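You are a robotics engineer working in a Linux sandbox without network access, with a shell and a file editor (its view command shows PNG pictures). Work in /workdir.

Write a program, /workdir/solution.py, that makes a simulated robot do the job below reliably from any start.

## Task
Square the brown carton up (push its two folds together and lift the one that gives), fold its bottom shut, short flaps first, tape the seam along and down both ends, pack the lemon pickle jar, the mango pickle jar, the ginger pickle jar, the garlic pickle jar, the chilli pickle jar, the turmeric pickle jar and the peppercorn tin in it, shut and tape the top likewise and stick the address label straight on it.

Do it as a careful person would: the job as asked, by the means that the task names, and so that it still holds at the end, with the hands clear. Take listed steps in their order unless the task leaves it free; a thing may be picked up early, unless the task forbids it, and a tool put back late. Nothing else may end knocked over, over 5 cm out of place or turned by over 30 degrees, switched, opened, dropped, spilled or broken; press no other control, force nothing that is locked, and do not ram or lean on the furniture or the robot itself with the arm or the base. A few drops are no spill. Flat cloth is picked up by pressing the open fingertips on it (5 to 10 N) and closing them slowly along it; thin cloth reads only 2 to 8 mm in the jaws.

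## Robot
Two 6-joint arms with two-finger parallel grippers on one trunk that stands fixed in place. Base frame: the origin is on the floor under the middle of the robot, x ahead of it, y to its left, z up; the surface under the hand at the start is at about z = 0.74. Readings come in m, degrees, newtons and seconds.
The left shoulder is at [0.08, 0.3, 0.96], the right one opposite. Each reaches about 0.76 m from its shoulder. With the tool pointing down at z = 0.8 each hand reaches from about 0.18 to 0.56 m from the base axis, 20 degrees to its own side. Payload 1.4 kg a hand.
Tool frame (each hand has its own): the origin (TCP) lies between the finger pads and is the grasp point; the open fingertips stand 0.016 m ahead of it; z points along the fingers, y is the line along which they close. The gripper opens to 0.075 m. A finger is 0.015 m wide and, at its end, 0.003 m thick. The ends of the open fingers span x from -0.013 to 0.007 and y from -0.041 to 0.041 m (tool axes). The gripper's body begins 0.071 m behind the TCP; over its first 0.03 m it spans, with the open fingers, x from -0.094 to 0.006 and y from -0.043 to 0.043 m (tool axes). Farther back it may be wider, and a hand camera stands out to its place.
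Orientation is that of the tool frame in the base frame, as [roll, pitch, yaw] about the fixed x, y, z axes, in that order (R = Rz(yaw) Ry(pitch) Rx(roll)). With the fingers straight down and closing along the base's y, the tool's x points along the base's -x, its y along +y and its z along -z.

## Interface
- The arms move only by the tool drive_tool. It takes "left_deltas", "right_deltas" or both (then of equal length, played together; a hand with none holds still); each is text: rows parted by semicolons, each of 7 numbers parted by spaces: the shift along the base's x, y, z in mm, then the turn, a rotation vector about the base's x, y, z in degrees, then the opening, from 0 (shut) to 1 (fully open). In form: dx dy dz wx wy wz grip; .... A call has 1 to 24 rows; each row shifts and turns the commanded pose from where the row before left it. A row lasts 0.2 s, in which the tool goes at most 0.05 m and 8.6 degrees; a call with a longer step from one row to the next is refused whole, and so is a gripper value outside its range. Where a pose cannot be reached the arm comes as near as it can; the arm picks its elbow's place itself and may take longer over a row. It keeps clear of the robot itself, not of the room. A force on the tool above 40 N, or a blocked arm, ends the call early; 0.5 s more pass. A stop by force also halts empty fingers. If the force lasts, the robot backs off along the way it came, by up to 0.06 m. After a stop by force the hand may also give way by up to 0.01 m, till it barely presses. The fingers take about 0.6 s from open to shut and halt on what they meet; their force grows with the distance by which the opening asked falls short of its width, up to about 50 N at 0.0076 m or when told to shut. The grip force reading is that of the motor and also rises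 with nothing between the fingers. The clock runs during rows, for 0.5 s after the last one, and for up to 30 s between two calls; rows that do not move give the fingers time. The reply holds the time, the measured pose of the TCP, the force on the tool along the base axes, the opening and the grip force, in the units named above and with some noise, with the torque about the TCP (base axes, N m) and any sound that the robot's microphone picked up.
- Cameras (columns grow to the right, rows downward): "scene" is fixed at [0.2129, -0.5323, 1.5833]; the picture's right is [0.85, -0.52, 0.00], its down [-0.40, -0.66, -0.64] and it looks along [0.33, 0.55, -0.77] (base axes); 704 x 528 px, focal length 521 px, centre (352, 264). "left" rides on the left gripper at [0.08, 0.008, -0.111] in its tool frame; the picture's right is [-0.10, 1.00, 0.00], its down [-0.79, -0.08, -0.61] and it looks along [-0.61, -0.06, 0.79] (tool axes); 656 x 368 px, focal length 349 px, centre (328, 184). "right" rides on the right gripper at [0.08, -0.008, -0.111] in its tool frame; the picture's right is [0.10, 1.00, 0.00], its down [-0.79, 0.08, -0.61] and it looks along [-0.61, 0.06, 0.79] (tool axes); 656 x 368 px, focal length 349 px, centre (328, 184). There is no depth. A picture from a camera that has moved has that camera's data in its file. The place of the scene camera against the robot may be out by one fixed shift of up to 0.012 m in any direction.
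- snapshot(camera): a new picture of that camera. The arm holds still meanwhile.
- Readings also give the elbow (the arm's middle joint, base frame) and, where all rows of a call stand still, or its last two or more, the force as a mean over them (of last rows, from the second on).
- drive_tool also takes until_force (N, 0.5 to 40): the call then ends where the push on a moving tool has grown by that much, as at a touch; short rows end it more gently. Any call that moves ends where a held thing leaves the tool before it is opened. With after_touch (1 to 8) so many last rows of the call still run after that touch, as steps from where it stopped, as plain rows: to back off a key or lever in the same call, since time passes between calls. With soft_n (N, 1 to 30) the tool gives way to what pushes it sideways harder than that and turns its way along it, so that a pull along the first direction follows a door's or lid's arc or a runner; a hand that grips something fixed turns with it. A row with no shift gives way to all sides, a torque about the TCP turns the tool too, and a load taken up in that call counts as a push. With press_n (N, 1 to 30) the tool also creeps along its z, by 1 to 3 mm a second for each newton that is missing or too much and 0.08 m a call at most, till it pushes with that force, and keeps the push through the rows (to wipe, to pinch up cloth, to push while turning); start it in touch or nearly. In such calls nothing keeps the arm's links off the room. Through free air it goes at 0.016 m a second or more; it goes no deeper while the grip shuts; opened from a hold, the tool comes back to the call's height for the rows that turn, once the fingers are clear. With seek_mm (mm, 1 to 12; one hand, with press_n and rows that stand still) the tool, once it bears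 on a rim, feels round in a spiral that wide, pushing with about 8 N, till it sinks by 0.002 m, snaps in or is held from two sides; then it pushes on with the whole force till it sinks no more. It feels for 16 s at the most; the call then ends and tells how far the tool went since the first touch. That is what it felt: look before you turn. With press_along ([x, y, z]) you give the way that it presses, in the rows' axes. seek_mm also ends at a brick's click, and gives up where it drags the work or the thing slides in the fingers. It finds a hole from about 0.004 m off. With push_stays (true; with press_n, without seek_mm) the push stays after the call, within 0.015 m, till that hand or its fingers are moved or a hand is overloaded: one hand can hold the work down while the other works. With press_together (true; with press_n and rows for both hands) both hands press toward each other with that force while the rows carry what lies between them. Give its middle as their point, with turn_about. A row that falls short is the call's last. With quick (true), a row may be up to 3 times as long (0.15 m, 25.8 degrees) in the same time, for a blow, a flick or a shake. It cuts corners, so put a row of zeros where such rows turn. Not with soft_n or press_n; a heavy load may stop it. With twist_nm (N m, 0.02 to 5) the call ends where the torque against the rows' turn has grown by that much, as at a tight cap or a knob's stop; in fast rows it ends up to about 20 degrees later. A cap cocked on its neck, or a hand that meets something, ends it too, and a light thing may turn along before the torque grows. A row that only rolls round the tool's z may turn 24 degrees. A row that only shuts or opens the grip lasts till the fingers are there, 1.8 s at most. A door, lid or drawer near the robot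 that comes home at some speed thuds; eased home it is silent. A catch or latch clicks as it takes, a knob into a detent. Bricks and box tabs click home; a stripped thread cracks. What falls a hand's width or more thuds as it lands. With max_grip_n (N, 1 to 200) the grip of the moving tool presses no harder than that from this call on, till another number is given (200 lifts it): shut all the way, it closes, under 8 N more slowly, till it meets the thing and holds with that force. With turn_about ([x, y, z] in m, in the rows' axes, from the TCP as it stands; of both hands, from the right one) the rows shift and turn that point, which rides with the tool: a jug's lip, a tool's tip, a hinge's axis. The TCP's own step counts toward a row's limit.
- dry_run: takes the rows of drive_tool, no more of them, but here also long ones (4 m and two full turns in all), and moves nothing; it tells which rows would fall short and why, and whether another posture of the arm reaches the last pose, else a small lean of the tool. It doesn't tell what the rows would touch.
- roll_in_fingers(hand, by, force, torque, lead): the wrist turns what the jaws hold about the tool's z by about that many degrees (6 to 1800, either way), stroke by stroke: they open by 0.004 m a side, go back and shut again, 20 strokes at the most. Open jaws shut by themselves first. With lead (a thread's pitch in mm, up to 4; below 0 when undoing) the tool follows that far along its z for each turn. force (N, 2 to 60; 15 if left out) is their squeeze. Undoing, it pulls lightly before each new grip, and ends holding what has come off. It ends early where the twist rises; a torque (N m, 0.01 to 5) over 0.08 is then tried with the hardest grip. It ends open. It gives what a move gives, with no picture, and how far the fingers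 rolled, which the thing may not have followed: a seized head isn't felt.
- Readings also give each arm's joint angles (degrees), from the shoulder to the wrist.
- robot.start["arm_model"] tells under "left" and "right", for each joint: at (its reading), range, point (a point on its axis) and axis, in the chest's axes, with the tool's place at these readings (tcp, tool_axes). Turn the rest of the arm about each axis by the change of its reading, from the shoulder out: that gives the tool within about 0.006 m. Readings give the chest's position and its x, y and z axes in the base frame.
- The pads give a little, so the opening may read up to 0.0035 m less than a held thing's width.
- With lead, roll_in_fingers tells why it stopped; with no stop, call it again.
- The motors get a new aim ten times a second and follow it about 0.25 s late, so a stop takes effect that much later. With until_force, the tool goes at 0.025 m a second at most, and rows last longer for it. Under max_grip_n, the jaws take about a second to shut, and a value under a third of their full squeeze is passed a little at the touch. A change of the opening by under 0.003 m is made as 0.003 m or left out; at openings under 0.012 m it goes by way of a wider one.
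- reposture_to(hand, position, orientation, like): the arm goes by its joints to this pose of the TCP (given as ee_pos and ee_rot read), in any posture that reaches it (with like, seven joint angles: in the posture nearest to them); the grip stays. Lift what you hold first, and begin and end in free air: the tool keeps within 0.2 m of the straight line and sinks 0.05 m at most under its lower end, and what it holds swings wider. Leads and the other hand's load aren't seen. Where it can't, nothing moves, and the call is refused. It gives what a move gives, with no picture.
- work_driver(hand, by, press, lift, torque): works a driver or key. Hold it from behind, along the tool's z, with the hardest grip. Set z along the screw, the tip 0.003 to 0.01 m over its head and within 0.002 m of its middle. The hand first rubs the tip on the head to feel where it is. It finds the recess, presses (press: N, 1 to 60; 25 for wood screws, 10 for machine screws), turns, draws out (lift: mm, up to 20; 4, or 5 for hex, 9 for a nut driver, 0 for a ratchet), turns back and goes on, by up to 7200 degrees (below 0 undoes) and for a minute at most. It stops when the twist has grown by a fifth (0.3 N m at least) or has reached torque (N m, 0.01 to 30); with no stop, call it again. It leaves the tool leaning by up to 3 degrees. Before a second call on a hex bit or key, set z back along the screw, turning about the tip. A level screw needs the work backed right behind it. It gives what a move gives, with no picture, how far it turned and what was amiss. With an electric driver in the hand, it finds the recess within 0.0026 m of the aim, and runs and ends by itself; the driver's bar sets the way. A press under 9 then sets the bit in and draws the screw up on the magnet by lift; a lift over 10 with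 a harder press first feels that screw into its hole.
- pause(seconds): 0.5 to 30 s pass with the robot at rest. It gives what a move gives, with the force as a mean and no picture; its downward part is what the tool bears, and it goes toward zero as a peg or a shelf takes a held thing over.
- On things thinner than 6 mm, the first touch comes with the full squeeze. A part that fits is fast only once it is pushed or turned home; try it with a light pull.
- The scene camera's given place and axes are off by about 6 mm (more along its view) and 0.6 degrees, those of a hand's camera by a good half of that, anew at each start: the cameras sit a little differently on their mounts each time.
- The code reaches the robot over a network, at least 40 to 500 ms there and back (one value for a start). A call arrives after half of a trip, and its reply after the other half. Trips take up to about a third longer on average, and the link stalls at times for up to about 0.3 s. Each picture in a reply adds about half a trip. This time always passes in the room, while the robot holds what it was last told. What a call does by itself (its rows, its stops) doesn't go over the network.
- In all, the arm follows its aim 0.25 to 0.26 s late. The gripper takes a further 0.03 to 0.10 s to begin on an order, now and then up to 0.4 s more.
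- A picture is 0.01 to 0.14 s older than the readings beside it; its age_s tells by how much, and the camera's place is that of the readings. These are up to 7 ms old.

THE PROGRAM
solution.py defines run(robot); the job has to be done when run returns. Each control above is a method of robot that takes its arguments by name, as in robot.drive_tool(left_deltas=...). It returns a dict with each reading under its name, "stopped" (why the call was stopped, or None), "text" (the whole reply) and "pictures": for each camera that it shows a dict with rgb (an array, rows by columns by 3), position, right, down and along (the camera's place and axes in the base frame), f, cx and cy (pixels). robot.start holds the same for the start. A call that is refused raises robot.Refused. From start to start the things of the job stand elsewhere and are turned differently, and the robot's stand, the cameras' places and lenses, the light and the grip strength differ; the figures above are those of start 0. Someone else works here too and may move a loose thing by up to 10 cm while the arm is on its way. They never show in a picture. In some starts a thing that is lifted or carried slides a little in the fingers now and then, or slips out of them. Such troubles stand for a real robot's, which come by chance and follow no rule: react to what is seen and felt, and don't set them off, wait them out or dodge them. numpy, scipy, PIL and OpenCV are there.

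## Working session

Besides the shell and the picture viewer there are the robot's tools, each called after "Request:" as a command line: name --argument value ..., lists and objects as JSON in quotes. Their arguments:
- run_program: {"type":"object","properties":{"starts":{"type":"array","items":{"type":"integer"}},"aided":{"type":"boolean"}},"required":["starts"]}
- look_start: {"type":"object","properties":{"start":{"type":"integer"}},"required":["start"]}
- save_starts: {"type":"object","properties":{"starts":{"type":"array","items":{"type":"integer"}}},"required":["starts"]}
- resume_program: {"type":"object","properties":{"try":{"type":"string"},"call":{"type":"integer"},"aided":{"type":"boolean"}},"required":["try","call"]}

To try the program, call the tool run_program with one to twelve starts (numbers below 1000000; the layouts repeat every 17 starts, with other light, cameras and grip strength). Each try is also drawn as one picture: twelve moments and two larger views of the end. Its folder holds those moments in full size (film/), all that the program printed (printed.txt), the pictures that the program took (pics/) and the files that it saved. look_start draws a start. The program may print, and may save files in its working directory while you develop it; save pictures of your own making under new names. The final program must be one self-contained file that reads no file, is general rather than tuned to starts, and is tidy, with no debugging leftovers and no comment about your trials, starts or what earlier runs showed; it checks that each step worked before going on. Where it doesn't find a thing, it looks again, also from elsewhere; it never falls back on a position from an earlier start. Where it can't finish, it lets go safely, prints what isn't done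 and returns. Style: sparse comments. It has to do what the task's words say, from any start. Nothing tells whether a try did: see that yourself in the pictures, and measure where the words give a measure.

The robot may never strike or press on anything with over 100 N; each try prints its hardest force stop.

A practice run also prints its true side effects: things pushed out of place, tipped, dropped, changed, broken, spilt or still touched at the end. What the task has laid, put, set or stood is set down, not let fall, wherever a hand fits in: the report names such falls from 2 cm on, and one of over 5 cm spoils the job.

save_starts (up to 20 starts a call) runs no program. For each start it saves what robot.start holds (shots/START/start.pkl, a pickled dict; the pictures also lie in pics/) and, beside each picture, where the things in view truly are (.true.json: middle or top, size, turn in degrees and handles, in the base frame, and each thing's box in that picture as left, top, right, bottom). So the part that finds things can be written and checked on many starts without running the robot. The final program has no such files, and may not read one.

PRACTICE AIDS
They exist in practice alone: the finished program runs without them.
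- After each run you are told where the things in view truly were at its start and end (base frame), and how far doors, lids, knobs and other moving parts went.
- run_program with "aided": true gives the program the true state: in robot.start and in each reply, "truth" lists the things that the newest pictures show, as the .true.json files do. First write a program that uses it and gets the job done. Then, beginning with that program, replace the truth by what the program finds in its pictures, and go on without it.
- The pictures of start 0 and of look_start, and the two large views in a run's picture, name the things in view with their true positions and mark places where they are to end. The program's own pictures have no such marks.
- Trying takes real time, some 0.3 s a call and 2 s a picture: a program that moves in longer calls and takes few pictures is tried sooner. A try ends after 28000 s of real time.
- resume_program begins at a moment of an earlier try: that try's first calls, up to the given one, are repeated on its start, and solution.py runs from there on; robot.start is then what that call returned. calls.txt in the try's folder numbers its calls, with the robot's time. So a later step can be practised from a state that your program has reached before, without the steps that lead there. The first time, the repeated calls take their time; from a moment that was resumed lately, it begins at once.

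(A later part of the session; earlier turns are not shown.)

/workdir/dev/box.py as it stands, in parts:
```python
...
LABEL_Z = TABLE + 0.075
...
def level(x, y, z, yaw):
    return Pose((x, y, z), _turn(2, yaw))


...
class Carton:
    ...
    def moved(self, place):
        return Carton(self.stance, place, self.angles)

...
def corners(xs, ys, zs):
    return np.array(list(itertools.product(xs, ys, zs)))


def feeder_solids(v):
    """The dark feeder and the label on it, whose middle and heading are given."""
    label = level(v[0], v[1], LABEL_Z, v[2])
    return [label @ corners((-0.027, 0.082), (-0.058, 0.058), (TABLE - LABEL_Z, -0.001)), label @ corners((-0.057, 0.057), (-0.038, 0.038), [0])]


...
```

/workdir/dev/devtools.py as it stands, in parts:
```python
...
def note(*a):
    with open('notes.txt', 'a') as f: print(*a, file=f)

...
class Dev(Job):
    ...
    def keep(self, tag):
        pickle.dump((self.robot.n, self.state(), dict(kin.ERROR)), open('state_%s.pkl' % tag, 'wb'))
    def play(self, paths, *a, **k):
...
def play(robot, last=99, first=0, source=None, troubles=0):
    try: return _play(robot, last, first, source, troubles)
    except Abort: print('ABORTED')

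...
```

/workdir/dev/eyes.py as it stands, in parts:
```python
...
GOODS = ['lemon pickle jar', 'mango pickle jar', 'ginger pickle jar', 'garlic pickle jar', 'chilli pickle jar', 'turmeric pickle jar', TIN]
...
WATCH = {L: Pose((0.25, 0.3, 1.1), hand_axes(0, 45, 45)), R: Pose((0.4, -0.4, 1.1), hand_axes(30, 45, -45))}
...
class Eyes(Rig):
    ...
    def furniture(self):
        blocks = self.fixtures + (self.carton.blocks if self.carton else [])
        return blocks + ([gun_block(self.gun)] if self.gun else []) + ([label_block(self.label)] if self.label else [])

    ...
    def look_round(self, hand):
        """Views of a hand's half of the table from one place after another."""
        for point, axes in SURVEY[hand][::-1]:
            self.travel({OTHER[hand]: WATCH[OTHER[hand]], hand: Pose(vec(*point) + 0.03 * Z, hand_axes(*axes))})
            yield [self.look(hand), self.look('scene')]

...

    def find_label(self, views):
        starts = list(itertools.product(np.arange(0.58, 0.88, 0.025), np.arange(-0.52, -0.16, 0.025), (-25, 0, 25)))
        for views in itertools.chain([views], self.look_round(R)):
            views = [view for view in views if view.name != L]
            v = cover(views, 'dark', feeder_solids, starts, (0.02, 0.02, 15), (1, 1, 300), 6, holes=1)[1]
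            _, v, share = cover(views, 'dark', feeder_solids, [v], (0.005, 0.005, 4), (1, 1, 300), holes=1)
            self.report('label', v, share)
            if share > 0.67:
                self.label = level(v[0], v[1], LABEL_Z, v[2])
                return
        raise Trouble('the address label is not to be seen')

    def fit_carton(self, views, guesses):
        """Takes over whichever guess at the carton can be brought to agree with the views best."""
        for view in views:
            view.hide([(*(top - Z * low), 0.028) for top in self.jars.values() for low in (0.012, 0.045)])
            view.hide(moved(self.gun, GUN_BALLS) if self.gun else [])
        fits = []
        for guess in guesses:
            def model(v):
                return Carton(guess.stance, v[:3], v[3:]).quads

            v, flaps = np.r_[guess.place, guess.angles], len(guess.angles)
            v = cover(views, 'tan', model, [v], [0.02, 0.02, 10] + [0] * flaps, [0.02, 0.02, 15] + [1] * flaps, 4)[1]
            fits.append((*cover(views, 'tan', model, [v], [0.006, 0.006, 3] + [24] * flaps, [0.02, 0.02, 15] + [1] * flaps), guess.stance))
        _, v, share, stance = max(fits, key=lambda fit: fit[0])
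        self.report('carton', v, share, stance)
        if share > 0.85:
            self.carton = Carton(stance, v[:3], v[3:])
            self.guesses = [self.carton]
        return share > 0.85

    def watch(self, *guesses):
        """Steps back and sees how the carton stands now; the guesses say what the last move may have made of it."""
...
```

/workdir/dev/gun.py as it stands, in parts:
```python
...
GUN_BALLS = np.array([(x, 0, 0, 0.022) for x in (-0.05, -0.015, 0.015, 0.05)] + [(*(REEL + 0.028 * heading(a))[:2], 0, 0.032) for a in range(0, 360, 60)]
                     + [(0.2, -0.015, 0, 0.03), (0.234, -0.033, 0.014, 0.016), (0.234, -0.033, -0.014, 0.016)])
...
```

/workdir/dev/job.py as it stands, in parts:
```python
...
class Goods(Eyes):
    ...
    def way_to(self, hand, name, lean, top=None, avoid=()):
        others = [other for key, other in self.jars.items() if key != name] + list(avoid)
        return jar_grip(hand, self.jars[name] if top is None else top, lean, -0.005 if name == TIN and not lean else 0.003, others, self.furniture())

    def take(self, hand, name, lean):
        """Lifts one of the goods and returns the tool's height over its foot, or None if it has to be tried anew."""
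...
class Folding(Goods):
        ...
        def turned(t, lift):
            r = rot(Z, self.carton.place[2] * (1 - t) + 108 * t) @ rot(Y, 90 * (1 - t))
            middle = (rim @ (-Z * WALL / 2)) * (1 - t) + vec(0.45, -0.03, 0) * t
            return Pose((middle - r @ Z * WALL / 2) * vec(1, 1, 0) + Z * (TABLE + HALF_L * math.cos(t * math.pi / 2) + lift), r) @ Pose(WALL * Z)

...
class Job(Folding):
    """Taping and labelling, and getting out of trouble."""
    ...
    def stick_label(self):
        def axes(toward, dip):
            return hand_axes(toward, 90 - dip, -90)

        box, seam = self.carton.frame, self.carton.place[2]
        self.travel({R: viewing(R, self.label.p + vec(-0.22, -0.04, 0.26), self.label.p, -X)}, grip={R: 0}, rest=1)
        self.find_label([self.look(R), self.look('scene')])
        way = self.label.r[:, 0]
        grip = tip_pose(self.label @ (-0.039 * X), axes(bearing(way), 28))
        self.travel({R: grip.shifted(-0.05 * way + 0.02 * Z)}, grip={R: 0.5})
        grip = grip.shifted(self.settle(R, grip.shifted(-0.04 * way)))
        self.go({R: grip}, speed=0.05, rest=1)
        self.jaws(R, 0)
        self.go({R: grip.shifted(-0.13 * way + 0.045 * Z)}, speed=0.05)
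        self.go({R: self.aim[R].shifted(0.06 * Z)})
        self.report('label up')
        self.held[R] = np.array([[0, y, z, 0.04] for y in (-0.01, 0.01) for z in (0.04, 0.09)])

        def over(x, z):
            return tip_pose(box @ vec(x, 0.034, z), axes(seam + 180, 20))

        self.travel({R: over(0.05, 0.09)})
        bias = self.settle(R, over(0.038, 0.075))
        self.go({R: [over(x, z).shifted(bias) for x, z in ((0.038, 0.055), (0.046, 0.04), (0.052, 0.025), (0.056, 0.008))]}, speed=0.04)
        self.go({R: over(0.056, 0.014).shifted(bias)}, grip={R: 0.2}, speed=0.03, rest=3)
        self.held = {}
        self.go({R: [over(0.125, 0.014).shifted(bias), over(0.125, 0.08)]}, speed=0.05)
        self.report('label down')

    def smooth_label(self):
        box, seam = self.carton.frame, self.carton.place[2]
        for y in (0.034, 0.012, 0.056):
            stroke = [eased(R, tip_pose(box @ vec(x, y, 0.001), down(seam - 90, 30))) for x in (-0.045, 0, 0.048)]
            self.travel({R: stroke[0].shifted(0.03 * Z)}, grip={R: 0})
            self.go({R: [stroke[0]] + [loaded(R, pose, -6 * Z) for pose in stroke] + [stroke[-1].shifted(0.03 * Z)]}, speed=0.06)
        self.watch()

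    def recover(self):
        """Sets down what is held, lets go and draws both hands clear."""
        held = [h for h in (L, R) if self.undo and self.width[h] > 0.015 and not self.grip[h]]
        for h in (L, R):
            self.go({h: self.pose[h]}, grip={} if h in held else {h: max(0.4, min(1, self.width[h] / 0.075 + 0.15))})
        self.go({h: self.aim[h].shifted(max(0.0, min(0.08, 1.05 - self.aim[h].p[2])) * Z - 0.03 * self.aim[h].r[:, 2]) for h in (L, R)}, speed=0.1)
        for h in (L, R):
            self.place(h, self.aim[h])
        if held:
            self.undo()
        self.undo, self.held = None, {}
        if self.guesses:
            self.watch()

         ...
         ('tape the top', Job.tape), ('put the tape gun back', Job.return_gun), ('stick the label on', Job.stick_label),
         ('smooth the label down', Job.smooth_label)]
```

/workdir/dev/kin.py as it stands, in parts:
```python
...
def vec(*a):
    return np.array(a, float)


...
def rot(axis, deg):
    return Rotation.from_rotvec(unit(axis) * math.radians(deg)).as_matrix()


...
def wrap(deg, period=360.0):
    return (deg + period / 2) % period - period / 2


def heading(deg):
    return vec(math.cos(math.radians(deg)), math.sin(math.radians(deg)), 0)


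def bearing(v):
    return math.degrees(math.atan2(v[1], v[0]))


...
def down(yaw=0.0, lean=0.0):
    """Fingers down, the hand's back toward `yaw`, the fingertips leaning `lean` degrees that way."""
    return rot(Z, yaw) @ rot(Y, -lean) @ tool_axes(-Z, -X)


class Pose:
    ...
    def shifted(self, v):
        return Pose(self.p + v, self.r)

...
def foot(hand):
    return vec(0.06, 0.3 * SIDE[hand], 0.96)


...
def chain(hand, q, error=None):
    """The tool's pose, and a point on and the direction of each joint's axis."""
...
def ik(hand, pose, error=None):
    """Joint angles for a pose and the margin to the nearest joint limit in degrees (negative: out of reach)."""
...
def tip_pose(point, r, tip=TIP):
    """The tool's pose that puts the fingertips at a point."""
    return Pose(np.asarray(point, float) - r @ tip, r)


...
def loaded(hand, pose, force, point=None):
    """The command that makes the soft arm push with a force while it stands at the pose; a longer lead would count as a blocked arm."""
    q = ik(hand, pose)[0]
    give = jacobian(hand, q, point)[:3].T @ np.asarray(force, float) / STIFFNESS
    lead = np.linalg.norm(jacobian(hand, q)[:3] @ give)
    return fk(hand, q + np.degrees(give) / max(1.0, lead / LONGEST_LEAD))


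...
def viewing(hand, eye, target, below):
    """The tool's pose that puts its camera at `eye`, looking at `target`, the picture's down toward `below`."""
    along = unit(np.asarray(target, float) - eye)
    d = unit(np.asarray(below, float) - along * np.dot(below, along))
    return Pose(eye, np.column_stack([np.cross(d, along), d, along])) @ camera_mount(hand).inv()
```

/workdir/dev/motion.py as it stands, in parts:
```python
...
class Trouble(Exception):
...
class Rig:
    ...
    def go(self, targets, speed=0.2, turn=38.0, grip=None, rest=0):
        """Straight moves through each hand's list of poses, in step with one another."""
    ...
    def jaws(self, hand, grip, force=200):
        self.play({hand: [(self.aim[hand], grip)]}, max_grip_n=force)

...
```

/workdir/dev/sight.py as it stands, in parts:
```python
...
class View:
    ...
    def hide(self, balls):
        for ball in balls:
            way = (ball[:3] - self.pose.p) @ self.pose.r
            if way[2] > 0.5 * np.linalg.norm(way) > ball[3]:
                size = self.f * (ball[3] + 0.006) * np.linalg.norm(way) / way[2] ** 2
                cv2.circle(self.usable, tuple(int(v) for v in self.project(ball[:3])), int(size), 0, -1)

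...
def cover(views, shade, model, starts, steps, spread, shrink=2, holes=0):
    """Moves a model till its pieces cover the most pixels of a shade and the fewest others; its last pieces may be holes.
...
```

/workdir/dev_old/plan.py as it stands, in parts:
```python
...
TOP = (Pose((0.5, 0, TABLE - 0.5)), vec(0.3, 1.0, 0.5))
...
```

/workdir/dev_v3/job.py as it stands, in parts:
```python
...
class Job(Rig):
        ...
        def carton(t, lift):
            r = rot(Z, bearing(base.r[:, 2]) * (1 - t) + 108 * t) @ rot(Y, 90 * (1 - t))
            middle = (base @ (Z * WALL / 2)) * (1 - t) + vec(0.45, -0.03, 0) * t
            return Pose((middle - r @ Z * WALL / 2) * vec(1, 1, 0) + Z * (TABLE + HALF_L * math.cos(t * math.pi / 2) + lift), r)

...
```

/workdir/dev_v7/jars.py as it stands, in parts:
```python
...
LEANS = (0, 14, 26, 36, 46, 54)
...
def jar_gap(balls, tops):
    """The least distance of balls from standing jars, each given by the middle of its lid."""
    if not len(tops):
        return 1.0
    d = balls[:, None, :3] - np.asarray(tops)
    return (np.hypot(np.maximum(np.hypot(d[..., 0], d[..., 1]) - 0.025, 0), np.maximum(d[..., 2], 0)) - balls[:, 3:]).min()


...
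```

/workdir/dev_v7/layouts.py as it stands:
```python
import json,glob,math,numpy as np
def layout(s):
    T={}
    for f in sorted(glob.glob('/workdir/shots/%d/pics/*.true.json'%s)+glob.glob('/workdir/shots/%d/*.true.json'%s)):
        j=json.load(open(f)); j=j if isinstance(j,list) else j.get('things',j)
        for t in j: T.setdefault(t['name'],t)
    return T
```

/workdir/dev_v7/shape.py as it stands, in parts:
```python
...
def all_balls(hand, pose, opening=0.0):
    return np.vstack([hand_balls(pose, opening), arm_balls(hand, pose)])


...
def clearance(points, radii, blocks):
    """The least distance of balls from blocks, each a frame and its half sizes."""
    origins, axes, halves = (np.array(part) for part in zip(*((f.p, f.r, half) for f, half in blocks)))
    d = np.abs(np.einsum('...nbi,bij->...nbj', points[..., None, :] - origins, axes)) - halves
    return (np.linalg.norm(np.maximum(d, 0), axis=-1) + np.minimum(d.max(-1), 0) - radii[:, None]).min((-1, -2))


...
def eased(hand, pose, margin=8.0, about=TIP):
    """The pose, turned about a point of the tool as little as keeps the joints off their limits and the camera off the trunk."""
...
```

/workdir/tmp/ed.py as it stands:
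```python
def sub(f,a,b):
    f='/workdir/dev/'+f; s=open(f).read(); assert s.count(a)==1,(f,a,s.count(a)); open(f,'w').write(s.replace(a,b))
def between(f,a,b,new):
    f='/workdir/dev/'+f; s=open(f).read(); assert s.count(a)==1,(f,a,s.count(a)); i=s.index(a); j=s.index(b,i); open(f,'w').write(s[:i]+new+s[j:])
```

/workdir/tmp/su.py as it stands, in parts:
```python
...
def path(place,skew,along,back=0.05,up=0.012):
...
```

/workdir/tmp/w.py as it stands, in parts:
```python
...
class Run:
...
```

View /workdir/tmp/m.png

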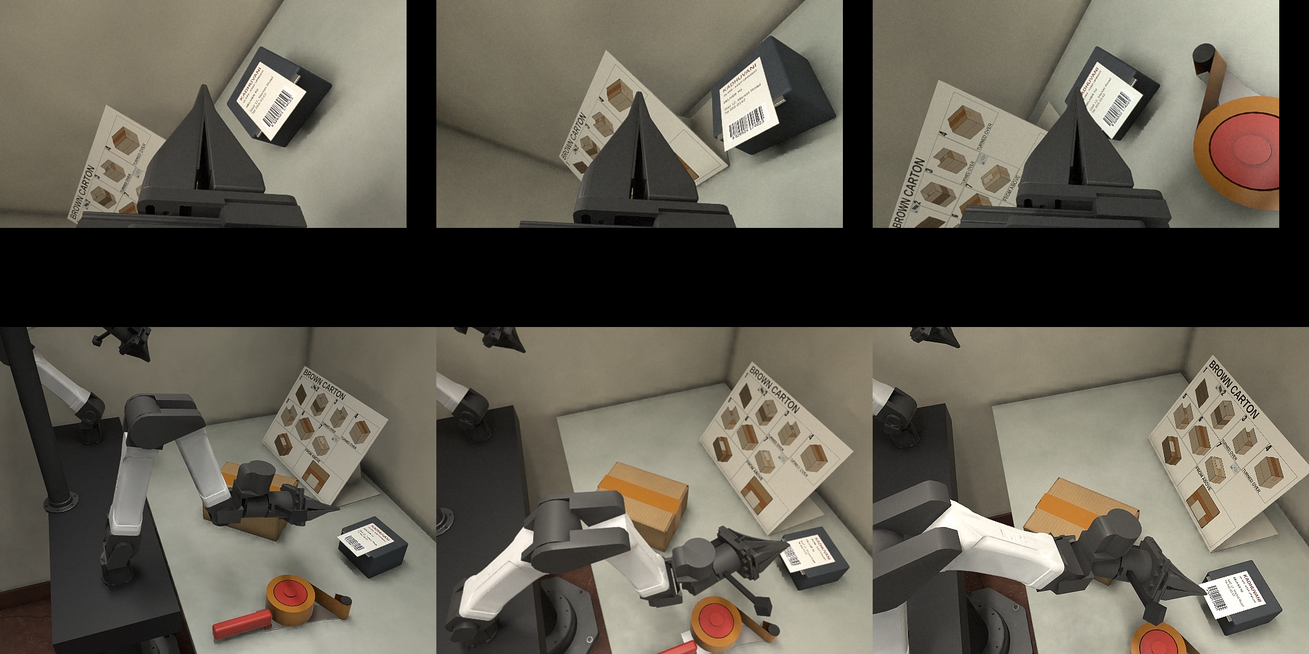

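```bash
cd /workdir/tmp; python - <<'E'
from ed import *
between('eyes.py',"    def find_label(self, views):","    def fit_carton",'''    def find_label(self, views):
        known = [(*self.label.p[:2], bearing(self.label.r[:, 0]))] if self.label else []
        grid = list(itertools.product(np.arange(0.58, 0.88, 0.025), np.arange(-0.52, -0.16, 0.025), (-25, 0, 25)))
        for views in itertools.chain([views], self.look_round(R)):
            views = [view for view in views if view.name != L]
            for view in views:
                view.hide(moved(self.gun, GUN_BALLS))
            v = known.pop() if known else cover(views, 'dark', feeder_solids, grid, (0.02, 0.02, 15), (1, 1, 300), 6, holes=1)[1]
            _, v, share = cover(views, 'dark', feeder_solids, [v], (0.005, 0.005, 4), (1, 1, 300), holes=1)
            self.report('label', v, share)
            if share > 0.67 and v[0] > 0.57 and abs(v[2]) < 45:
                self.label = level(v[0], v[1], LABEL_Z, v[2])
                return
        raise Trouble('the address label is not to be seen')

    def label_on_carton(self):
        """The label's frame on the shut carton, or None if the top is bare."""
        def label(v):
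            return self.carton.moved(v[:3]).frame @ level(v[3], v[4], 0.002, v[5])

        def solids(v):
            return [*self.carton.moved(v[:3]).quads, label(v) @ LABEL]

        self.travel(WATCH, grip={L: 0, R: 0}, rest=1)
        views = [self.look(name) for name in (L, R, 'scene')]
        _, place, bare = cover(views, 'tan', lambda v: self.carton.moved(v).quads, [self.carton.place], (0.01, 0.01, 5), (0.02, 0.02, 15))
        starts = [(*place, x, y, 0) for x in (-0.03, 0, 0.03) for y in (0, 0.034)]
        _, v, share = cover(views, 'tan', solids, starts, [0.006, 0.006, 3] * 2, [0.02, 0.02, 15] * 2, holes=1)
        self.report('stuck', v, bare, share)
        self.carton = self.carton.moved(v[:3] if share > bare else place)
        return label(v) if share > bare else None

''')
sub('box.py',"label @ corners((-0.057, 0.057), (-0.038, 0.038), [0])]","label @ LABEL]")
sub('box.py','''def feeder_solids(v):''','''LABEL = corners((-0.057, 0.057), (-0.038, 0.038), [0])


def feeder_solids(v):''')
between('job.py',"    def smooth_label(self):","    def recover",'''    def press_label(self):
        """Dabs the label all over with both open fingertips; a stroke would drag the carton."""
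        def dab(x, y, z, force=0.0):
            return loaded(R, eased(R, tip_pose(self.stuck @ vec(x, y, z), down(self.carton.place[2] - 90, 15))), -force * Z)

        self.travel({R: dab(0, 0, 0.04)}, grip={R: 1})
        for grip, shifts in ((1, (-0.01, 0.01)), (0.25, (0,))):
            dabs = [dab(x, y, z, force) for x in shifts for y in (0, 0.028, -0.028) for z, force in ((0.016, 0), (0, 6), (0, 6), (0.016, 0))]
            self.go({R: dabs + [dab(0, 0, 0.04)]}, grip={R: grip}, speed=0.07)
        label = self.label_on_carton()
        if label is None or abs(wrap(bearing(label.r[:, 0]) - self.carton.place[2], 180)) > 10:
            raise Trouble('the label does not lie straight on the carton')

''')
sub('job.py',"""        self.report('label down')
""","""        self.report('label down')
        self.stuck = self.label_on_carton()
        if self.stuck is None:
            raise Trouble('the label is not on the carton')
""")
sub('job.py',"('smooth the label down', Job.smooth_label)","('press the label down', Job.press_label)")
sub('job.py',"viewing(R, self.label.p + vec(-0.22, -0.04, 0.26), self.label.p, -X)","viewing(R, self.label.p + vec(-0.2, 0, 0.22), self.label.p + 0.04 * Y, Y)")
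E
cat > lb.py <<'E'
from w import *
import eyes
class E(Dev):
    def travel(s,*a,**k): pass
    def look(s,name): return s.V.pop(0)
    def report(s,*a): print('   ',a)
for run,n in (('094_start12',788),('094_start8',734),('094_start12',735)):
    r=Run(run); ks=[k for k in sorted(r.snaps) if k<=n][-3:]
    if [r.snaps[k][1] for k in ks]!=[L,R,'scene']: print(ks); continue
    e=E.__new__(E); e.__dict__.update(r.d); e.V=[r.view(k) for k in ks]; t=time.time(); l=e.label_on_carton(); print(run,n,l,time.time()-t,{k:v for k,v in r.snaps[n][3]['truth'][0].items() if 0},[ (t['centre'],t['yaw']) for k in ks for t in r.snaps[k][3]['truth'] if 'label' in t['name']][:1])
from layouts import layout
for s in range(17):
    l=layout(s)['address label']; p=vec(*l['centre'][:2],LABEL_Z)
    print(s,[int(ik(R,viewing(R,p+e,p+0.04*b,b))[1]) for e in (vec(-.2,0,.22),vec(-.25,0,.22),vec(-.18,0,.18)) for b in (Y,-Y,X)],end='; ')
E
python lb.py
```

```text
    ('stuck', array([  0.409,  -0.008, 132.04 ,   0.012,   0.042,  -0.75 ]), np.float64(0.8263374678998869), np.float64(0.9521299007361405))
094_start12 788 Pose([ 0.37  -0.027  0.84 ], z[0. 0. 1.] x[-0.66   0.751  0.   ]) 0.1637866497039795 {} [([0.375, -0.029, 0.84], -137.0)]
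    ('stuck', array([  0.449,  -0.06 , 134.87 ,  -0.06 ,  -0.119,  12.24 ]), np.float64(0.9553109898660237), np.float64(0.9552323044314619))
094_start8 734 None 0.29452991485595703 {} [([0.654, -0.331, 0.815], -82.0)]
[694, 711, 712]
0 [11, 13, -57, 37, 39, -29, 9, 11, -57]; 1 [41, 42, -4, 41, 37, 21, 40, 42, -3]; 2 [33, 36, -9, 33, 34, 16, 33, 36, -8]; 3 [42, 43, -12, 43, 38, 14, 41, 43, -11]; 4 [26, 22, -44, 43, 42, -17, 24, 20, -44]; 5 [42, 43, -17, 42, 39, 9, 41, 44, -16]; 6 [47, 44, -3, 45, 40, 22, 45, 43, -2]; 7 [37, 32, -22, 38, 37, 4, 37, 32, -21]; 8 [44, 43, -6, 45, 39, 20, 43, 44, -4]; 9 [47, 44, -3, 45, 40, 22, 45, 43, -2]; 10 [34, 13, -39, 34, 36, -12, 34, 12, -39]; 11 [46, 43, -3, 45, 39, 24, 44, 44, 0]; 12 [11, 1, -63, 37, 26, -35, 8, 0, -63]; 13 [32, 36, -27, 42, 37, 0, 30, 35, -26]; 14 [46, 43, -17, 45, 41, 9, 45, 42, -15]; 15 [48, 42, -13, 44, 42, 13, 46, 41, -12]; 16 [42, 42, -26, 46, 42, 0, 40, 40, -25]; 
```

```bash
cd /workdir/tmp; python - <<'E'
from ed import *
sub('job.py',"vec(-0.2, 0, 0.22), self.label.p + 0.04 * Y","vec(-0.24, 0, 0.22), self.label.p + 0.04 * Y")
sub('eyes.py',"""        self.carton = self.carton.moved(v[:3] if share > bare else place)
        return label(v) if share > bare else None
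""","""        if share > bare + 0.04:
            return label(v)
""")
E
cd ..; cat > solution.py <<'E'
import sys; sys.path.insert(0,'/workdir/dev')
from devtools import *
def run(robot):
    g=play(robot,0); rnd=np.random.default_rng(int(robot.start['left_ee_pos'][0]*1e4)); done=[]
    for name in [GOODS[k] for k in rnd.permutation(7)][:6]:
        lean=next((l for l in LEANS if g.way_to(L,name,l)[0]>0.45),None)
        if lean is None or len(done)>=4: continue
        try:
            top=g.jars[name]; h=g.take(L,name,lean)
            if not h: continue
            a=g.aim[L]; ax=heading(rnd.uniform(0,360))
            opts=[a.turned(rot(heading(b),42)).shifted(-0.035*Z) for b in rnd.permutation(24)*15]
            p=next(o for o in opts if ik(L,o)[1]>6 and o.r[2,2]<-0.55 and jar_gap(all_balls(L,o,.07),list(g.jars.values()))>0.005 and clearance(*(lambda b:(b[:,:3],b[:,3]))(all_balls(L,o,.07)),g.furniture()+[TOP])>0.01)
            g.go({L:p}); g.undo=None; g.held={}; g.jaws(L,1); g.go({L:p.shifted(0.08*Z)}); done.append(name)
        except (Trouble,StopIteration) as e: print(name,e); g.recover()
    g.travel(WATCH,grip={L:0,R:0}); note('laid',done,g.robot.n)
    for views in g.look_round(L): pass
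    g.keep(2)
    for name in done:
        t=g.robot.truth[name]; note(name,t['centre'],t['yaw'],t['tilt'])
        try:
            c=vec(*t['centre']); g.travel({L:eased(L,Pose(c+vec(-0.03,0,0.09),down(bearing(c-foot(L)),15)))},grip={L:1},rest=1); g.look(L); note('close',name,g.robot.n)
        except Trouble as e: print(e)
E
```

```text
(no output)
```

Request:
run_program --starts '[6,9,11,14,15]' --aided true

```text
start 6: the program ran to its end; ended at 159 s after 99 calls; force stops 0; side effects: none; picture: runs/097_start6/film.png
truly, at the start (base frame, m): brown carton middle [0.435, 0.03, 0.742], turned -90.0 degrees; lemon pickle jar middle [0.26, 0.24, 0.775], turned -124.0 degrees; brown carton inside top [0.393, 0.03, 0.823], turned -90.0 degrees; mango pickle jar middle [0.376, 0.186, 0.775], turned -51.0 degrees; ginger pickle jar middle [0.609, 0.344, 0.775], turned -44.0 degrees; garlic pickle jar middle [0.402, 0.403, 0.775], turned 85.0 degrees; chilli pickle jar middle [0.565, 0.22, 0.775], turned 149.0 degrees; turmeric pickle jar middle [0.604, 0.131, 0.775], turned -24.0 degrees; peppercorn tin middle [0.643, 0.263, 0.766], turned 78.0 degrees; address label middle [0.65, -0.31, 0.815], turned -90.0 degrees; brown carton back bottom flap middle [0.346, -0.13, 0.751], turned to 0.0 degrees (shut 90.0, open 0.0); brown carton front bottom flap middle [0.346, 0.03, 0.742], turned to 0.0 degrees (shut 90.0, open 0.0); brown carton left bottom flap middle [0.35, 0.06, 0.748], turned to 0.0 degrees (shut 90.0, open 0.0); brown carton right bottom flap middle [0.35, -0.16, 0.745], turned to -0.0 degrees (shut 90.0, open 0.0); brown carton back wall middle [0.435, -0.13, 0.751], turned to 178.0 degrees (shut 90.0, open 0.0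); brown carton left wall middle [0.435, 0.06, 0.748], turned to 2.0 degrees (shut 90.0, open 0.0)
truly, at the end (base frame, m): lemon pickle jar middle [0.321, 0.217, 0.765], turned -122.0 degrees; brown carton inside top [0.393, 0.03, 0.823], turned -90.0 degrees; mango pickle jar middle [0.384, 0.18, 0.775], turned -50.0 degrees; ginger pickle jar middle [0.61, 0.343, 0.775], turned -39.0 degrees; garlic pickle jar middle [0.377, 0.389, 0.765], turned 121.0 degrees; chilli pickle jar middle [0.548, 0.203, 0.765], turned 146.0 degrees; turmeric pickle jar middle [0.609, 0.125, 0.775], turned -20.0 degrees; peppercorn tin middle [0.643, 0.263, 0.766], turned 78.0 degrees; address label middle [0.65, -0.31, 0.815], turned -90.0 degrees; brown carton left top flap middle [0.52, 0.06, 0.748], turned to 0.0 degrees (shut 90.0, open 0.0); brown carton left wall middle [0.435, 0.06, 0.748], turned to 2.0 degrees (shut 90.0, open 0.0); brown carton front top flap middle [0.524, 0.03, 0.742], turned to 0.0 degrees (shut 90.0, open 0.0); brown carton left bottom flap middle [0.35, 0.06, 0.748], turned to 0.0 degrees (shut 90.0, open 0.0); brown carton front bottom flap middle [0.346, 0.03, 0.742], turned to 0.0 degrees (shut 90.0, open 0.0); carton leaflet middle [0.784, 0.03, 0.873], turned -90.0 degrees; red tape gun middle [0.433, -0.37, 0.769], turned 0.0 degrees
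truly, parts that move: brown carton back bottom flap turns from 90 (shut) to 0 (open) degrees: 0 at the start, 0 to 0 on the way, 0 at the end; brown carton front bottom flap turns from 90 (shut) to 0 (open) degrees: 0 at the start, 0 to 0 on the way, 0 at the end; brown carton left bottom flap turns from 90 (shut) to 0 (open) degrees: 0 at the start, 0 to 0 on the way, 0 at the end; brown carton right bottom flap turns from 90 (shut) to 0 (open) degrees: -0 at the start, -0 to -0 on the way, -0 at the end; brown carton back wall turns from 90 (shut) to 0 (open) degrees: 178 at the start, 178 to 178 on the way, 178 at the end; brown carton left wall turns from 90 (shut) to 0 (open) degrees: 2 at the start, 2 to 2 on the way, 2 at the end; brown carton left top flap turns from 90 (shut) to 0 (open) degrees: 0 at the start, 0 to 0 on the way, 0 at the end; brown carton right wall turns from 90 (shut) to 0 (open) degrees: 2 at the start, 2 to 2 on the way, 2 at the end
done to look the table over

start 9: the program ran to its end; ended at 127 s after 96 calls; force stops 0; side effects: none; picture: runs/097_start9/film.png
truly, at the start (base frame, m): brown carton middle [0.435, 0.03, 0.742], turned -90.0 degrees; lemon pickle jar middle [0.304, 0.19, 0.775], turned 159.0 degrees; brown carton inside top [0.393, 0.03, 0.823], turned -90.0 degrees; mango pickle jar middle [0.59, 0.232, 0.775], turned -38.0 degrees; ginger pickle jar middle [0.498, 0.222, 0.775], turned 166.0 degrees; garlic pickle jar middle [0.527, 0.393, 0.775], turned 61.0 degrees; chilli pickle jar middle [0.62, 0.017, 0.775], turned 95.0 degrees; turmeric pickle jar middle [0.489, 0.304, 0.775], turned -109.0 degrees; peppercorn tin middle [0.64, -0.089, 0.766], turned -167.0 degrees;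 address label middle [0.65, -0.31, 0.815], turned -90.0 degrees; brown carton back bottom flap middle [0.346, -0.13, 0.751], turned to 0.0 degrees (shut 90.0, open 0.0); brown carton right bottom flap middle [0.35, -0.16, 0.745], turned to -0.0 degrees (shut 90.0, open 0.0); brown carton front bottom flap middle [0.346, 0.03, 0.742], turned to 0.0 degrees (shut 90.0, open 0.0); brown carton left bottom flap middle [0.35, 0.06, 0.748], turned to 0.0 degrees (shut 90.0, open 0.0); brown carton back wall middle [0.435, -0.13, 0.751], turned to 178.0 degrees (shut 90.0, open 0.0); brown carton right wall middle [0.435, -0.16, 0.745], turned to 2.0 degrees (shut 90.0, open 0.0)
truly, at the end (base frame, m): lemon pickle jar middle [0.335, 0.181, 0.775], turned 155.0 degrees; brown carton inside top [0.393, 0.03, 0.823], turned -90.0 degrees; mango pickle jar middle [0.59, 0.232, 0.775], turned -38.0 degrees; ginger pickle jar middle [0.465, 0.229, 0.765], turned -103.0 degrees; garlic pickle jar middle [0.527, 0.393, 0.775], turned 62.0 degrees; chilli pickle jar middle [0.623, 0.015, 0.775], turned 97.0 degrees; turmeric pickle jar middle [0.581, 0.314, 0.765], turned -60.0 degrees; peppercorn tin middle [0.64, -0.089, 0.766], turned -167.0 degrees; address label middle [0.65, -0.31, 0.815], turned -90.0 degrees; brown carton left top flap middle [0.52, 0.06, 0.748], turned to 0.0 degrees (shut 90.0, open 0.0); brown carton left wall middle [0.435, 0.06, 0.748], turned to 2.0 degrees (shut 90.0, open 0.0); brown carton front top flap middle [0.524, 0.03, 0.742], turned to 0.0 degrees (shut 90.0, open 0.0); red tape gun middle [0.433, -0.37, 0.769], turned 0.0 degrees; brown carton left bottom flap middle [0.35, 0.06, 0.748], turned to 0.0 degrees (shut 90.0, open 0.0);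 carton leaflet middle [0.784, 0.03, 0.873], turned -90.0 degrees; brown carton front bottom flap middle [0.346, 0.03, 0.742], turned to 0.0 degrees (shut 90.0, open 0.0)
truly, parts that move: brown carton back bottom flap turns from 90 (shut) to 0 (open) degrees: 0 at the start, 0 to 0 on the way, 0 at the end; brown carton right bottom flap turns from 90 (shut) to 0 (open) degrees: -0 at the start, -0 to -0 on the way, -0 at the end; brown carton front bottom flap turns from 90 (shut) to 0 (open) degrees: 0 at the start, 0 to 0 on the way, 0 at the end; brown carton left bottom flap turns from 90 (shut) to 0 (open) degrees: 0 at the start, 0 to 0 on the way, 0 at the end; brown carton back wall turns from 90 (shut) to 0 (open) degrees: 178 at the start, 178 to 178 on the way, 178 at the end; brown carton right wall turns from 90 (shut) to 0 (open) degrees: 2 at the start, 2 to 2 on the way, 2 at the end; brown carton left wall turns from 90 (shut) to 0 (open) degrees: 2 at the start, 2 to 2 on the way, 2 at the end; brown carton left top flap turns from 90 (shut) to 0 (open) degrees: 0 at the start, 0 to 0 on the way, 0 at the end
done to look the table over
chilli pickle jar

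start 11: the program ran to its end; ended at 142 s after 106 calls; force stops 0; side effects: none; picture: runs/097_start11/film.png
truly, at the start (base frame, m): lemon pickle jar middle [0.309, 0.192, 0.775], turned -137.0 degrees; brown carton inside top [0.434, 0.013, 0.824], turned -101.0 degrees; mango pickle jar middle [0.397, 0.37, 0.775], turned -34.0 degrees; ginger pickle jar middle [0.48, 0.359, 0.775], turned 13.0 degrees; garlic pickle jar middle [0.606, 0.123, 0.775], turned -96.0 degrees; chilli pickle jar middle [0.637, -0.006, 0.775], turned 4.0 degrees; turmeric pickle jar middle [0.67, 0.308, 0.775], turned -163.0 degrees; peppercorn tin middle [0.465, 0.23, 0.766], turned 60.0 degrees; address label middle [0.646, -0.319, 0.815], turned -100.0 degrees; red tape gun middle [0.434, -0.42, 0.769], turned 0.0 degrees; brown carton left bottom flap middle [0.397, 0.051, 0.748], turned to 0.0 degrees (shut 90.0, open 0.0); lemon half middle [0.435, -0.635, 0.757], turned -90.0 degrees; lemon coaster middle [0.435, -0.635, 0.743], turned -90.0 degrees; brown carton front bottom flap middle [0.388, 0.022, 0.742], turned to -0.0 degrees (shut 90.0, open 0.0); brown carton right bottom flap middle [0.357, -0.166, 0.745], turned to -0.0 degrees (shut 90.0, open 0.0); slatted press cage middle [0.345, -0.7, 0.768], turned -90.0 degrees
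truly, at the end (base frame, m): lemon pickle jar middle [0.303, 0.1, 0.765], turned 177.0 degrees; brown carton inside top [0.434, 0.013, 0.823], turned -101.0 degrees; mango pickle jar middle [0.397, 0.37, 0.775], turned -34.0 degrees; ginger pickle jar middle [0.45, 0.345, 0.765], turned -60.0 degrees; garlic pickle jar middle [0.651, 0.147, 0.765], turned -21.0 degrees; chilli pickle jar middle [0.629, -0.005, 0.775], turned 4.0 degrees; turmeric pickle jar middle [0.67, 0.308, 0.775], turned -163.0 degrees; peppercorn tin middle [0.512, 0.202, 0.766], turned 58.0 degrees; address label middle [0.646, -0.319, 0.815], turned -100.0 degrees; brown carton left top flap middle [0.564, 0.02, 0.748], turned to 0.2 degrees (shut 90.0, open 0.0); brown carton front top flap middle [0.563, -0.011, 0.742], turned to -0.0 degrees (shut 90.0, open 0.0); brown carton left wall middle [0.481, 0.035, 0.748], turned to 2.0 degrees (shut 90.0, open 0.0); carton leaflet middle [0.806, 0.042, 0.873], turned -95.0 degrees; brown carton left bottom flap middle [0.397, 0.051, 0.748], turned to 0.0 degrees (shut 90.0, open 0.0); brown carton front bottom flap middle [0.388, 0.022, 0.742], turned to 0.0 degrees (shut 90.0, open 0.0); red tape gun middle [0.434, -0.42, 0.769], turned 0.0 degrees
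truly, parts that move: brown carton left bottom flap turns from 90 (shut) to 0 (open) degrees: 0 at the start, 0 to 0 on the way, 0 at the end; brown carton front bottom flap turns from 90 (shut) to 0 (open) degrees: -0 at the start, -0 to -0 on the way, 0 at the end; brown carton right bottom flap turns from 90 (shut) to 0 (open) degrees: -0 at the start, -0 to -0 on the way, -0 at the end; brown carton left wall turns from 90 (shut) to 0 (open) degrees: 2 at the start, 2 to 2 on the way, 2 at the end; brown carton back bottom flap turns from 90 (shut) to 0 (open) degrees: 0 at the start, 0 to 0 on the way, 0 at the end; brown carton back wall turns from 90 (shut) to 0 (open) degrees: 178 at the start, 178 to 178 on the way, 178 at the end; brown carton left top flap turns from 90 (shut) to 0 (open) degrees: 0 at the start, 0 to 0.5 on the way, 0.2 at the end; brown carton front top flap turns from 90 (shut) to 0 (open) degrees: -0 at the start, -0.1 to -0 on the way, -0 at the end
done to look the table over
chilli pickle jar

start 14: the program ran to its end; ended at 136 s after 84 calls; force stops 0; side effects: none; picture: runs/097_start14/film.png
truly, at the start (base frame, m): brown carton middle [0.385, 0.06, 0.742], turned -59.0 degrees; lemon pickle jar middle [0.442, 0.264, 0.775], turned 56.0 degrees; brown carton inside top [0.349, 0.038, 0.823], turned -59.0 degrees; mango pickle jar middle [0.442, 0.372, 0.775], turned 156.0 degrees; ginger pickle jar middle [0.332, 0.242, 0.775], turned 112.0 degrees; garlic pickle jar middle [0.573, 0.392, 0.775], turned -70.0 degrees; chilli pickle jar middle [0.537, 0.306, 0.775], turned 110.0 degrees; turmeric pickle jar middle [0.302, 0.32, 0.775], turned 3.0 degrees; peppercorn tin middle [0.582,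 0.077, 0.766], turned -100.0 degrees; address label middle [0.679, -0.308, 0.815], turned -76.0 degrees; brown carton left bottom flap middle [0.297, 0.041, 0.748], turned to 0.0 degrees (shut 90.0, open 0.0); brown carton front bottom flap middle [0.309, 0.013, 0.742], turned to 0.0 degrees (shut 90.0, open 0.0); brown carton left wall middle [0.369, 0.085, 0.748], turned to 2.0 degrees (shut 90.0, open 0.0); brown carton back bottom flap middle [0.393, -0.123, 0.751], turned to 0.0 degrees (shut 90.0, open 0.0); brown carton right bottom flap middle [0.412, -0.147, 0.745], turned to -0.0 degrees (shut 90.0, open 0.0); brown carton back wall middle [0.469, -0.077, 0.751], turned to 178.0 degrees (shut 90.0, open 0.0)
truly, at the end (base frame, m): lemon pickle jar middle [0.442, 0.264, 0.775], turned 56.0 degrees; brown carton inside top [0.349, 0.038, 0.823], turned -59.0 degrees; mango pickle jar middle [0.408, 0.394, 0.765], turned -110.0 degrees; ginger pickle jar middle [0.351, 0.25, 0.775], turned 129.0 degrees; garlic pickle jar middle [0.626, 0.422, 0.775], turned -75.0 degrees; chilli pickle jar middle [0.565, 0.342, 0.765], turned -154.0 degrees; turmeric pickle jar middle [0.302, 0.32, 0.775], turned 3.0 degrees; peppercorn tin middle [0.582, 0.077, 0.766], turned -100.0 degrees; address label middle [0.679, -0.308, 0.815], turned -76.0 degrees; brown carton left top flap middle [0.442, 0.13, 0.748], turned to 0.0 degrees (shut 90.0, open 0.0); brown carton front top flap middle [0.461, 0.106, 0.742], turned to 0.0 degrees (shut 90.0, open 0.0); brown carton left wall middle [0.369, 0.085, 0.748], turned to 2.0 degrees (shut 90.0, open 0.0); red tape gun middle [0.433, -0.37, 0.769], turned 0.0 degrees; brown carton left bottom flap middle [0.297, 0.041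, 0.748], turned to 0.0 degrees (shut 90.0, open 0.0); brown carton front bottom flap middle [0.309, 0.013, 0.742], turned to 0.0 degrees (shut 90.0, open 0.0); brown carton right bottom flap middle [0.412, -0.147, 0.745], turned to -0.0 degrees (shut 90.0, open 0.0)
truly, parts that move: brown carton left bottom flap turns from 90 (shut) to 0 (open) degrees: 0 at the start, 0 to 0 on the way, 0 at the end; brown carton front bottom flap turns from 90 (shut) to 0 (open) degrees: 0 at the start, 0 to 0 on the way, 0 at the end; brown carton left wall turns from 90 (shut) to 0 (open) degrees: 2 at the start, 2 to 2 on the way, 2 at the end; brown carton back bottom flap turns from 90 (shut) to 0 (open) degrees: 0 at the start, 0 to 0 on the way, 0 at the end; brown carton right bottom flap turns from 90 (shut) to 0 (open) degrees: -0 at the start, -0 to -0 on the way, -0 at the end; brown carton back wall turns from 90 (shut) to 0 (open) degrees: 178 at the start, 178 to 178 on the way, 178 at the end; brown carton front top flap turns from 90 (shut) to 0 (open) degrees: 0 at the start, 0 to 0 on the way, 0 at the end; brown carton left top flap turns from 90 (shut) to 0 (open) degrees: 0 at the start, 0 to 0 on the way, 0 at the end
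done to look the table over

start 15: the program ran to its end; ended at 149 s after 87 calls; force stops 0; side effects: none; picture: runs/097_start15/film.png
truly, at the start (base frame, m): brown carton middle [0.438, 0.056, 0.742], turned -72.0 degrees; lemon pickle jar middle [0.324, 0.236, 0.775], turned 138.0 degrees; brown carton inside top [0.398, 0.043, 0.823], turned -72.0 degrees; mango pickle jar middle [0.394, 0.385, 0.775], turned -36.0 degrees; ginger pickle jar middle [0.479, 0.234, 0.775], turned -75.0 degrees; garlic pickle jar middle [0.505, 0.375, 0.775], turned 111.0 degrees; chilli pickle jar middle [0.409, 0.476, 0.775], turned 161.0 degrees; turmeric pickle jar middle [0.591, 0.297, 0.775], turned -91.0 degrees; peppercorn tin middle [0.649, 0.033, 0.766], turned 156.0 degrees; address label middle [0.671, -0.297, 0.815], turned -123.0 degrees; brown carton left bottom flap middle [0.348, 0.059, 0.748], turned to 0.0 degrees (shut 90.0, open 0.0); brown carton front bottom flap middle [0.353, 0.029, 0.742], turned to 0.0 degrees (shut 90.0, open 0.0); brown carton back bottom flap middle [0.403, -0.123, 0.751], turned to 0.0 degrees (shut 90.0, open 0.0); brown carton left wall middle [0.428, 0.085, 0.748], turned to 2.0 degrees (shut 90.0, open 0.0); brown carton right bottom flap middle [0.416, -0.151, 0.745], turned to -0.0 degrees (shut 90.0, open 0.0); brown carton back wall middle [0.487, -0.096, 0.751], turned to 178.0 degrees (shut 90.0, open 0.0)
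truly, at the end (base frame, m): lemon pickle jar middle [0.298, 0.236, 0.765], turned 90.0 degrees; brown carton inside top [0.398, 0.043, 0.823], turned -72.0 degrees; mango pickle jar middle [0.368, 0.359, 0.765], turned -45.0 degrees; ginger pickle jar middle [0.479, 0.234, 0.775], turned -75.0 degrees; garlic pickle jar middle [0.533, 0.379, 0.775], turned 111.0 degrees; chilli pickle jar middle [0.429, 0.476, 0.775], turned 179.0 degrees; turmeric pickle jar middle [0.591, 0.297, 0.775], turned -91.0 degrees; peppercorn tin middle [0.649, 0.033, 0.766], turned 156.0 degrees; address label middle [0.671, -0.297, 0.815], turned -123.0 degrees; brown carton left top flap middle [0.509, 0.111, 0.748], turned to 0.0 degrees (shut 90.0, open 0.0); brown carton front top flap middle [0.522, 0.084, 0.742], turned to 0.0 degrees (shut 90.0, open 0.0); brown carton left wall middle [0.428, 0.085, 0.748], turned to 2.0 degrees (shut 90.0, open 0.0); red tape gun middle [0.433, -0.37, 0.769], turned 0.0 degrees; brown carton left bottom flap middle [0.348, 0.059, 0.748], turned to 0.0 degrees (shut 90.0, open 0.0); brown carton front bottom flap middle [0.353, 0.029, 0.742], turned to 0.0 degrees (shut 90.0, open 0.0); carton leaflet middle [0.8, 0.042, 0.873], turned -91.0 degrees
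truly, parts that move: brown carton left bottom flap turns from 90 (shut) to 0 (open) degrees: 0 at the start, 0 to 0 on the way, 0 at the end; brown carton front bottom flap turns from 90 (shut) to 0 (open) degrees: 0 at the start, 0 to 0 on the way, 0 at the end; brown carton back bottom flap turns from 90 (shut) to 0 (open) degrees: 0 at the start, 0 to 0 on the way, 0 at the end; brown carton left wall turns from 90 (shut) to 0 (open) degrees: 2 at the start, 2 to 2 on the way, 2 at the end; brown carton right bottom flap turns from 90 (shut) to 0 (open) degrees: -0 at the start, -0 to -0 on the way, -0 at the end; brown carton back wall turns from 90 (shut) to 0 (open) degrees: 178 at the start, 178 to 178 on the way, 178 at the end; brown carton left top flap turns from 90 (shut) to 0 (open) degrees: 0 at the start, 0 to 0 on the way, 0 at the end; brown carton right wall turns from 90 (shut) to 0 (open) degrees: 2 at the start, 2 to 2 on the way, 2 at the end
done to look the table over
```

```bash
cd /workdir; wc -l dev/*.py; ls runs | tail -8
```

```text
    97 dev/box.py
   132 dev/devtools.py
   308 dev/eyes.py
    47 dev/gun.py
    35 dev/jars.py
   699 dev/job.py
   215 dev/kin.py
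     7 dev/layouts.py
   156 dev/motion.py
   140 dev/shape.py
   198 dev/sight.py
    25 dev/viz.py
  2059 total
094_start8
095_start0
096_start5
097_start11
097_start14
097_start15
097_start6
097_start9
```

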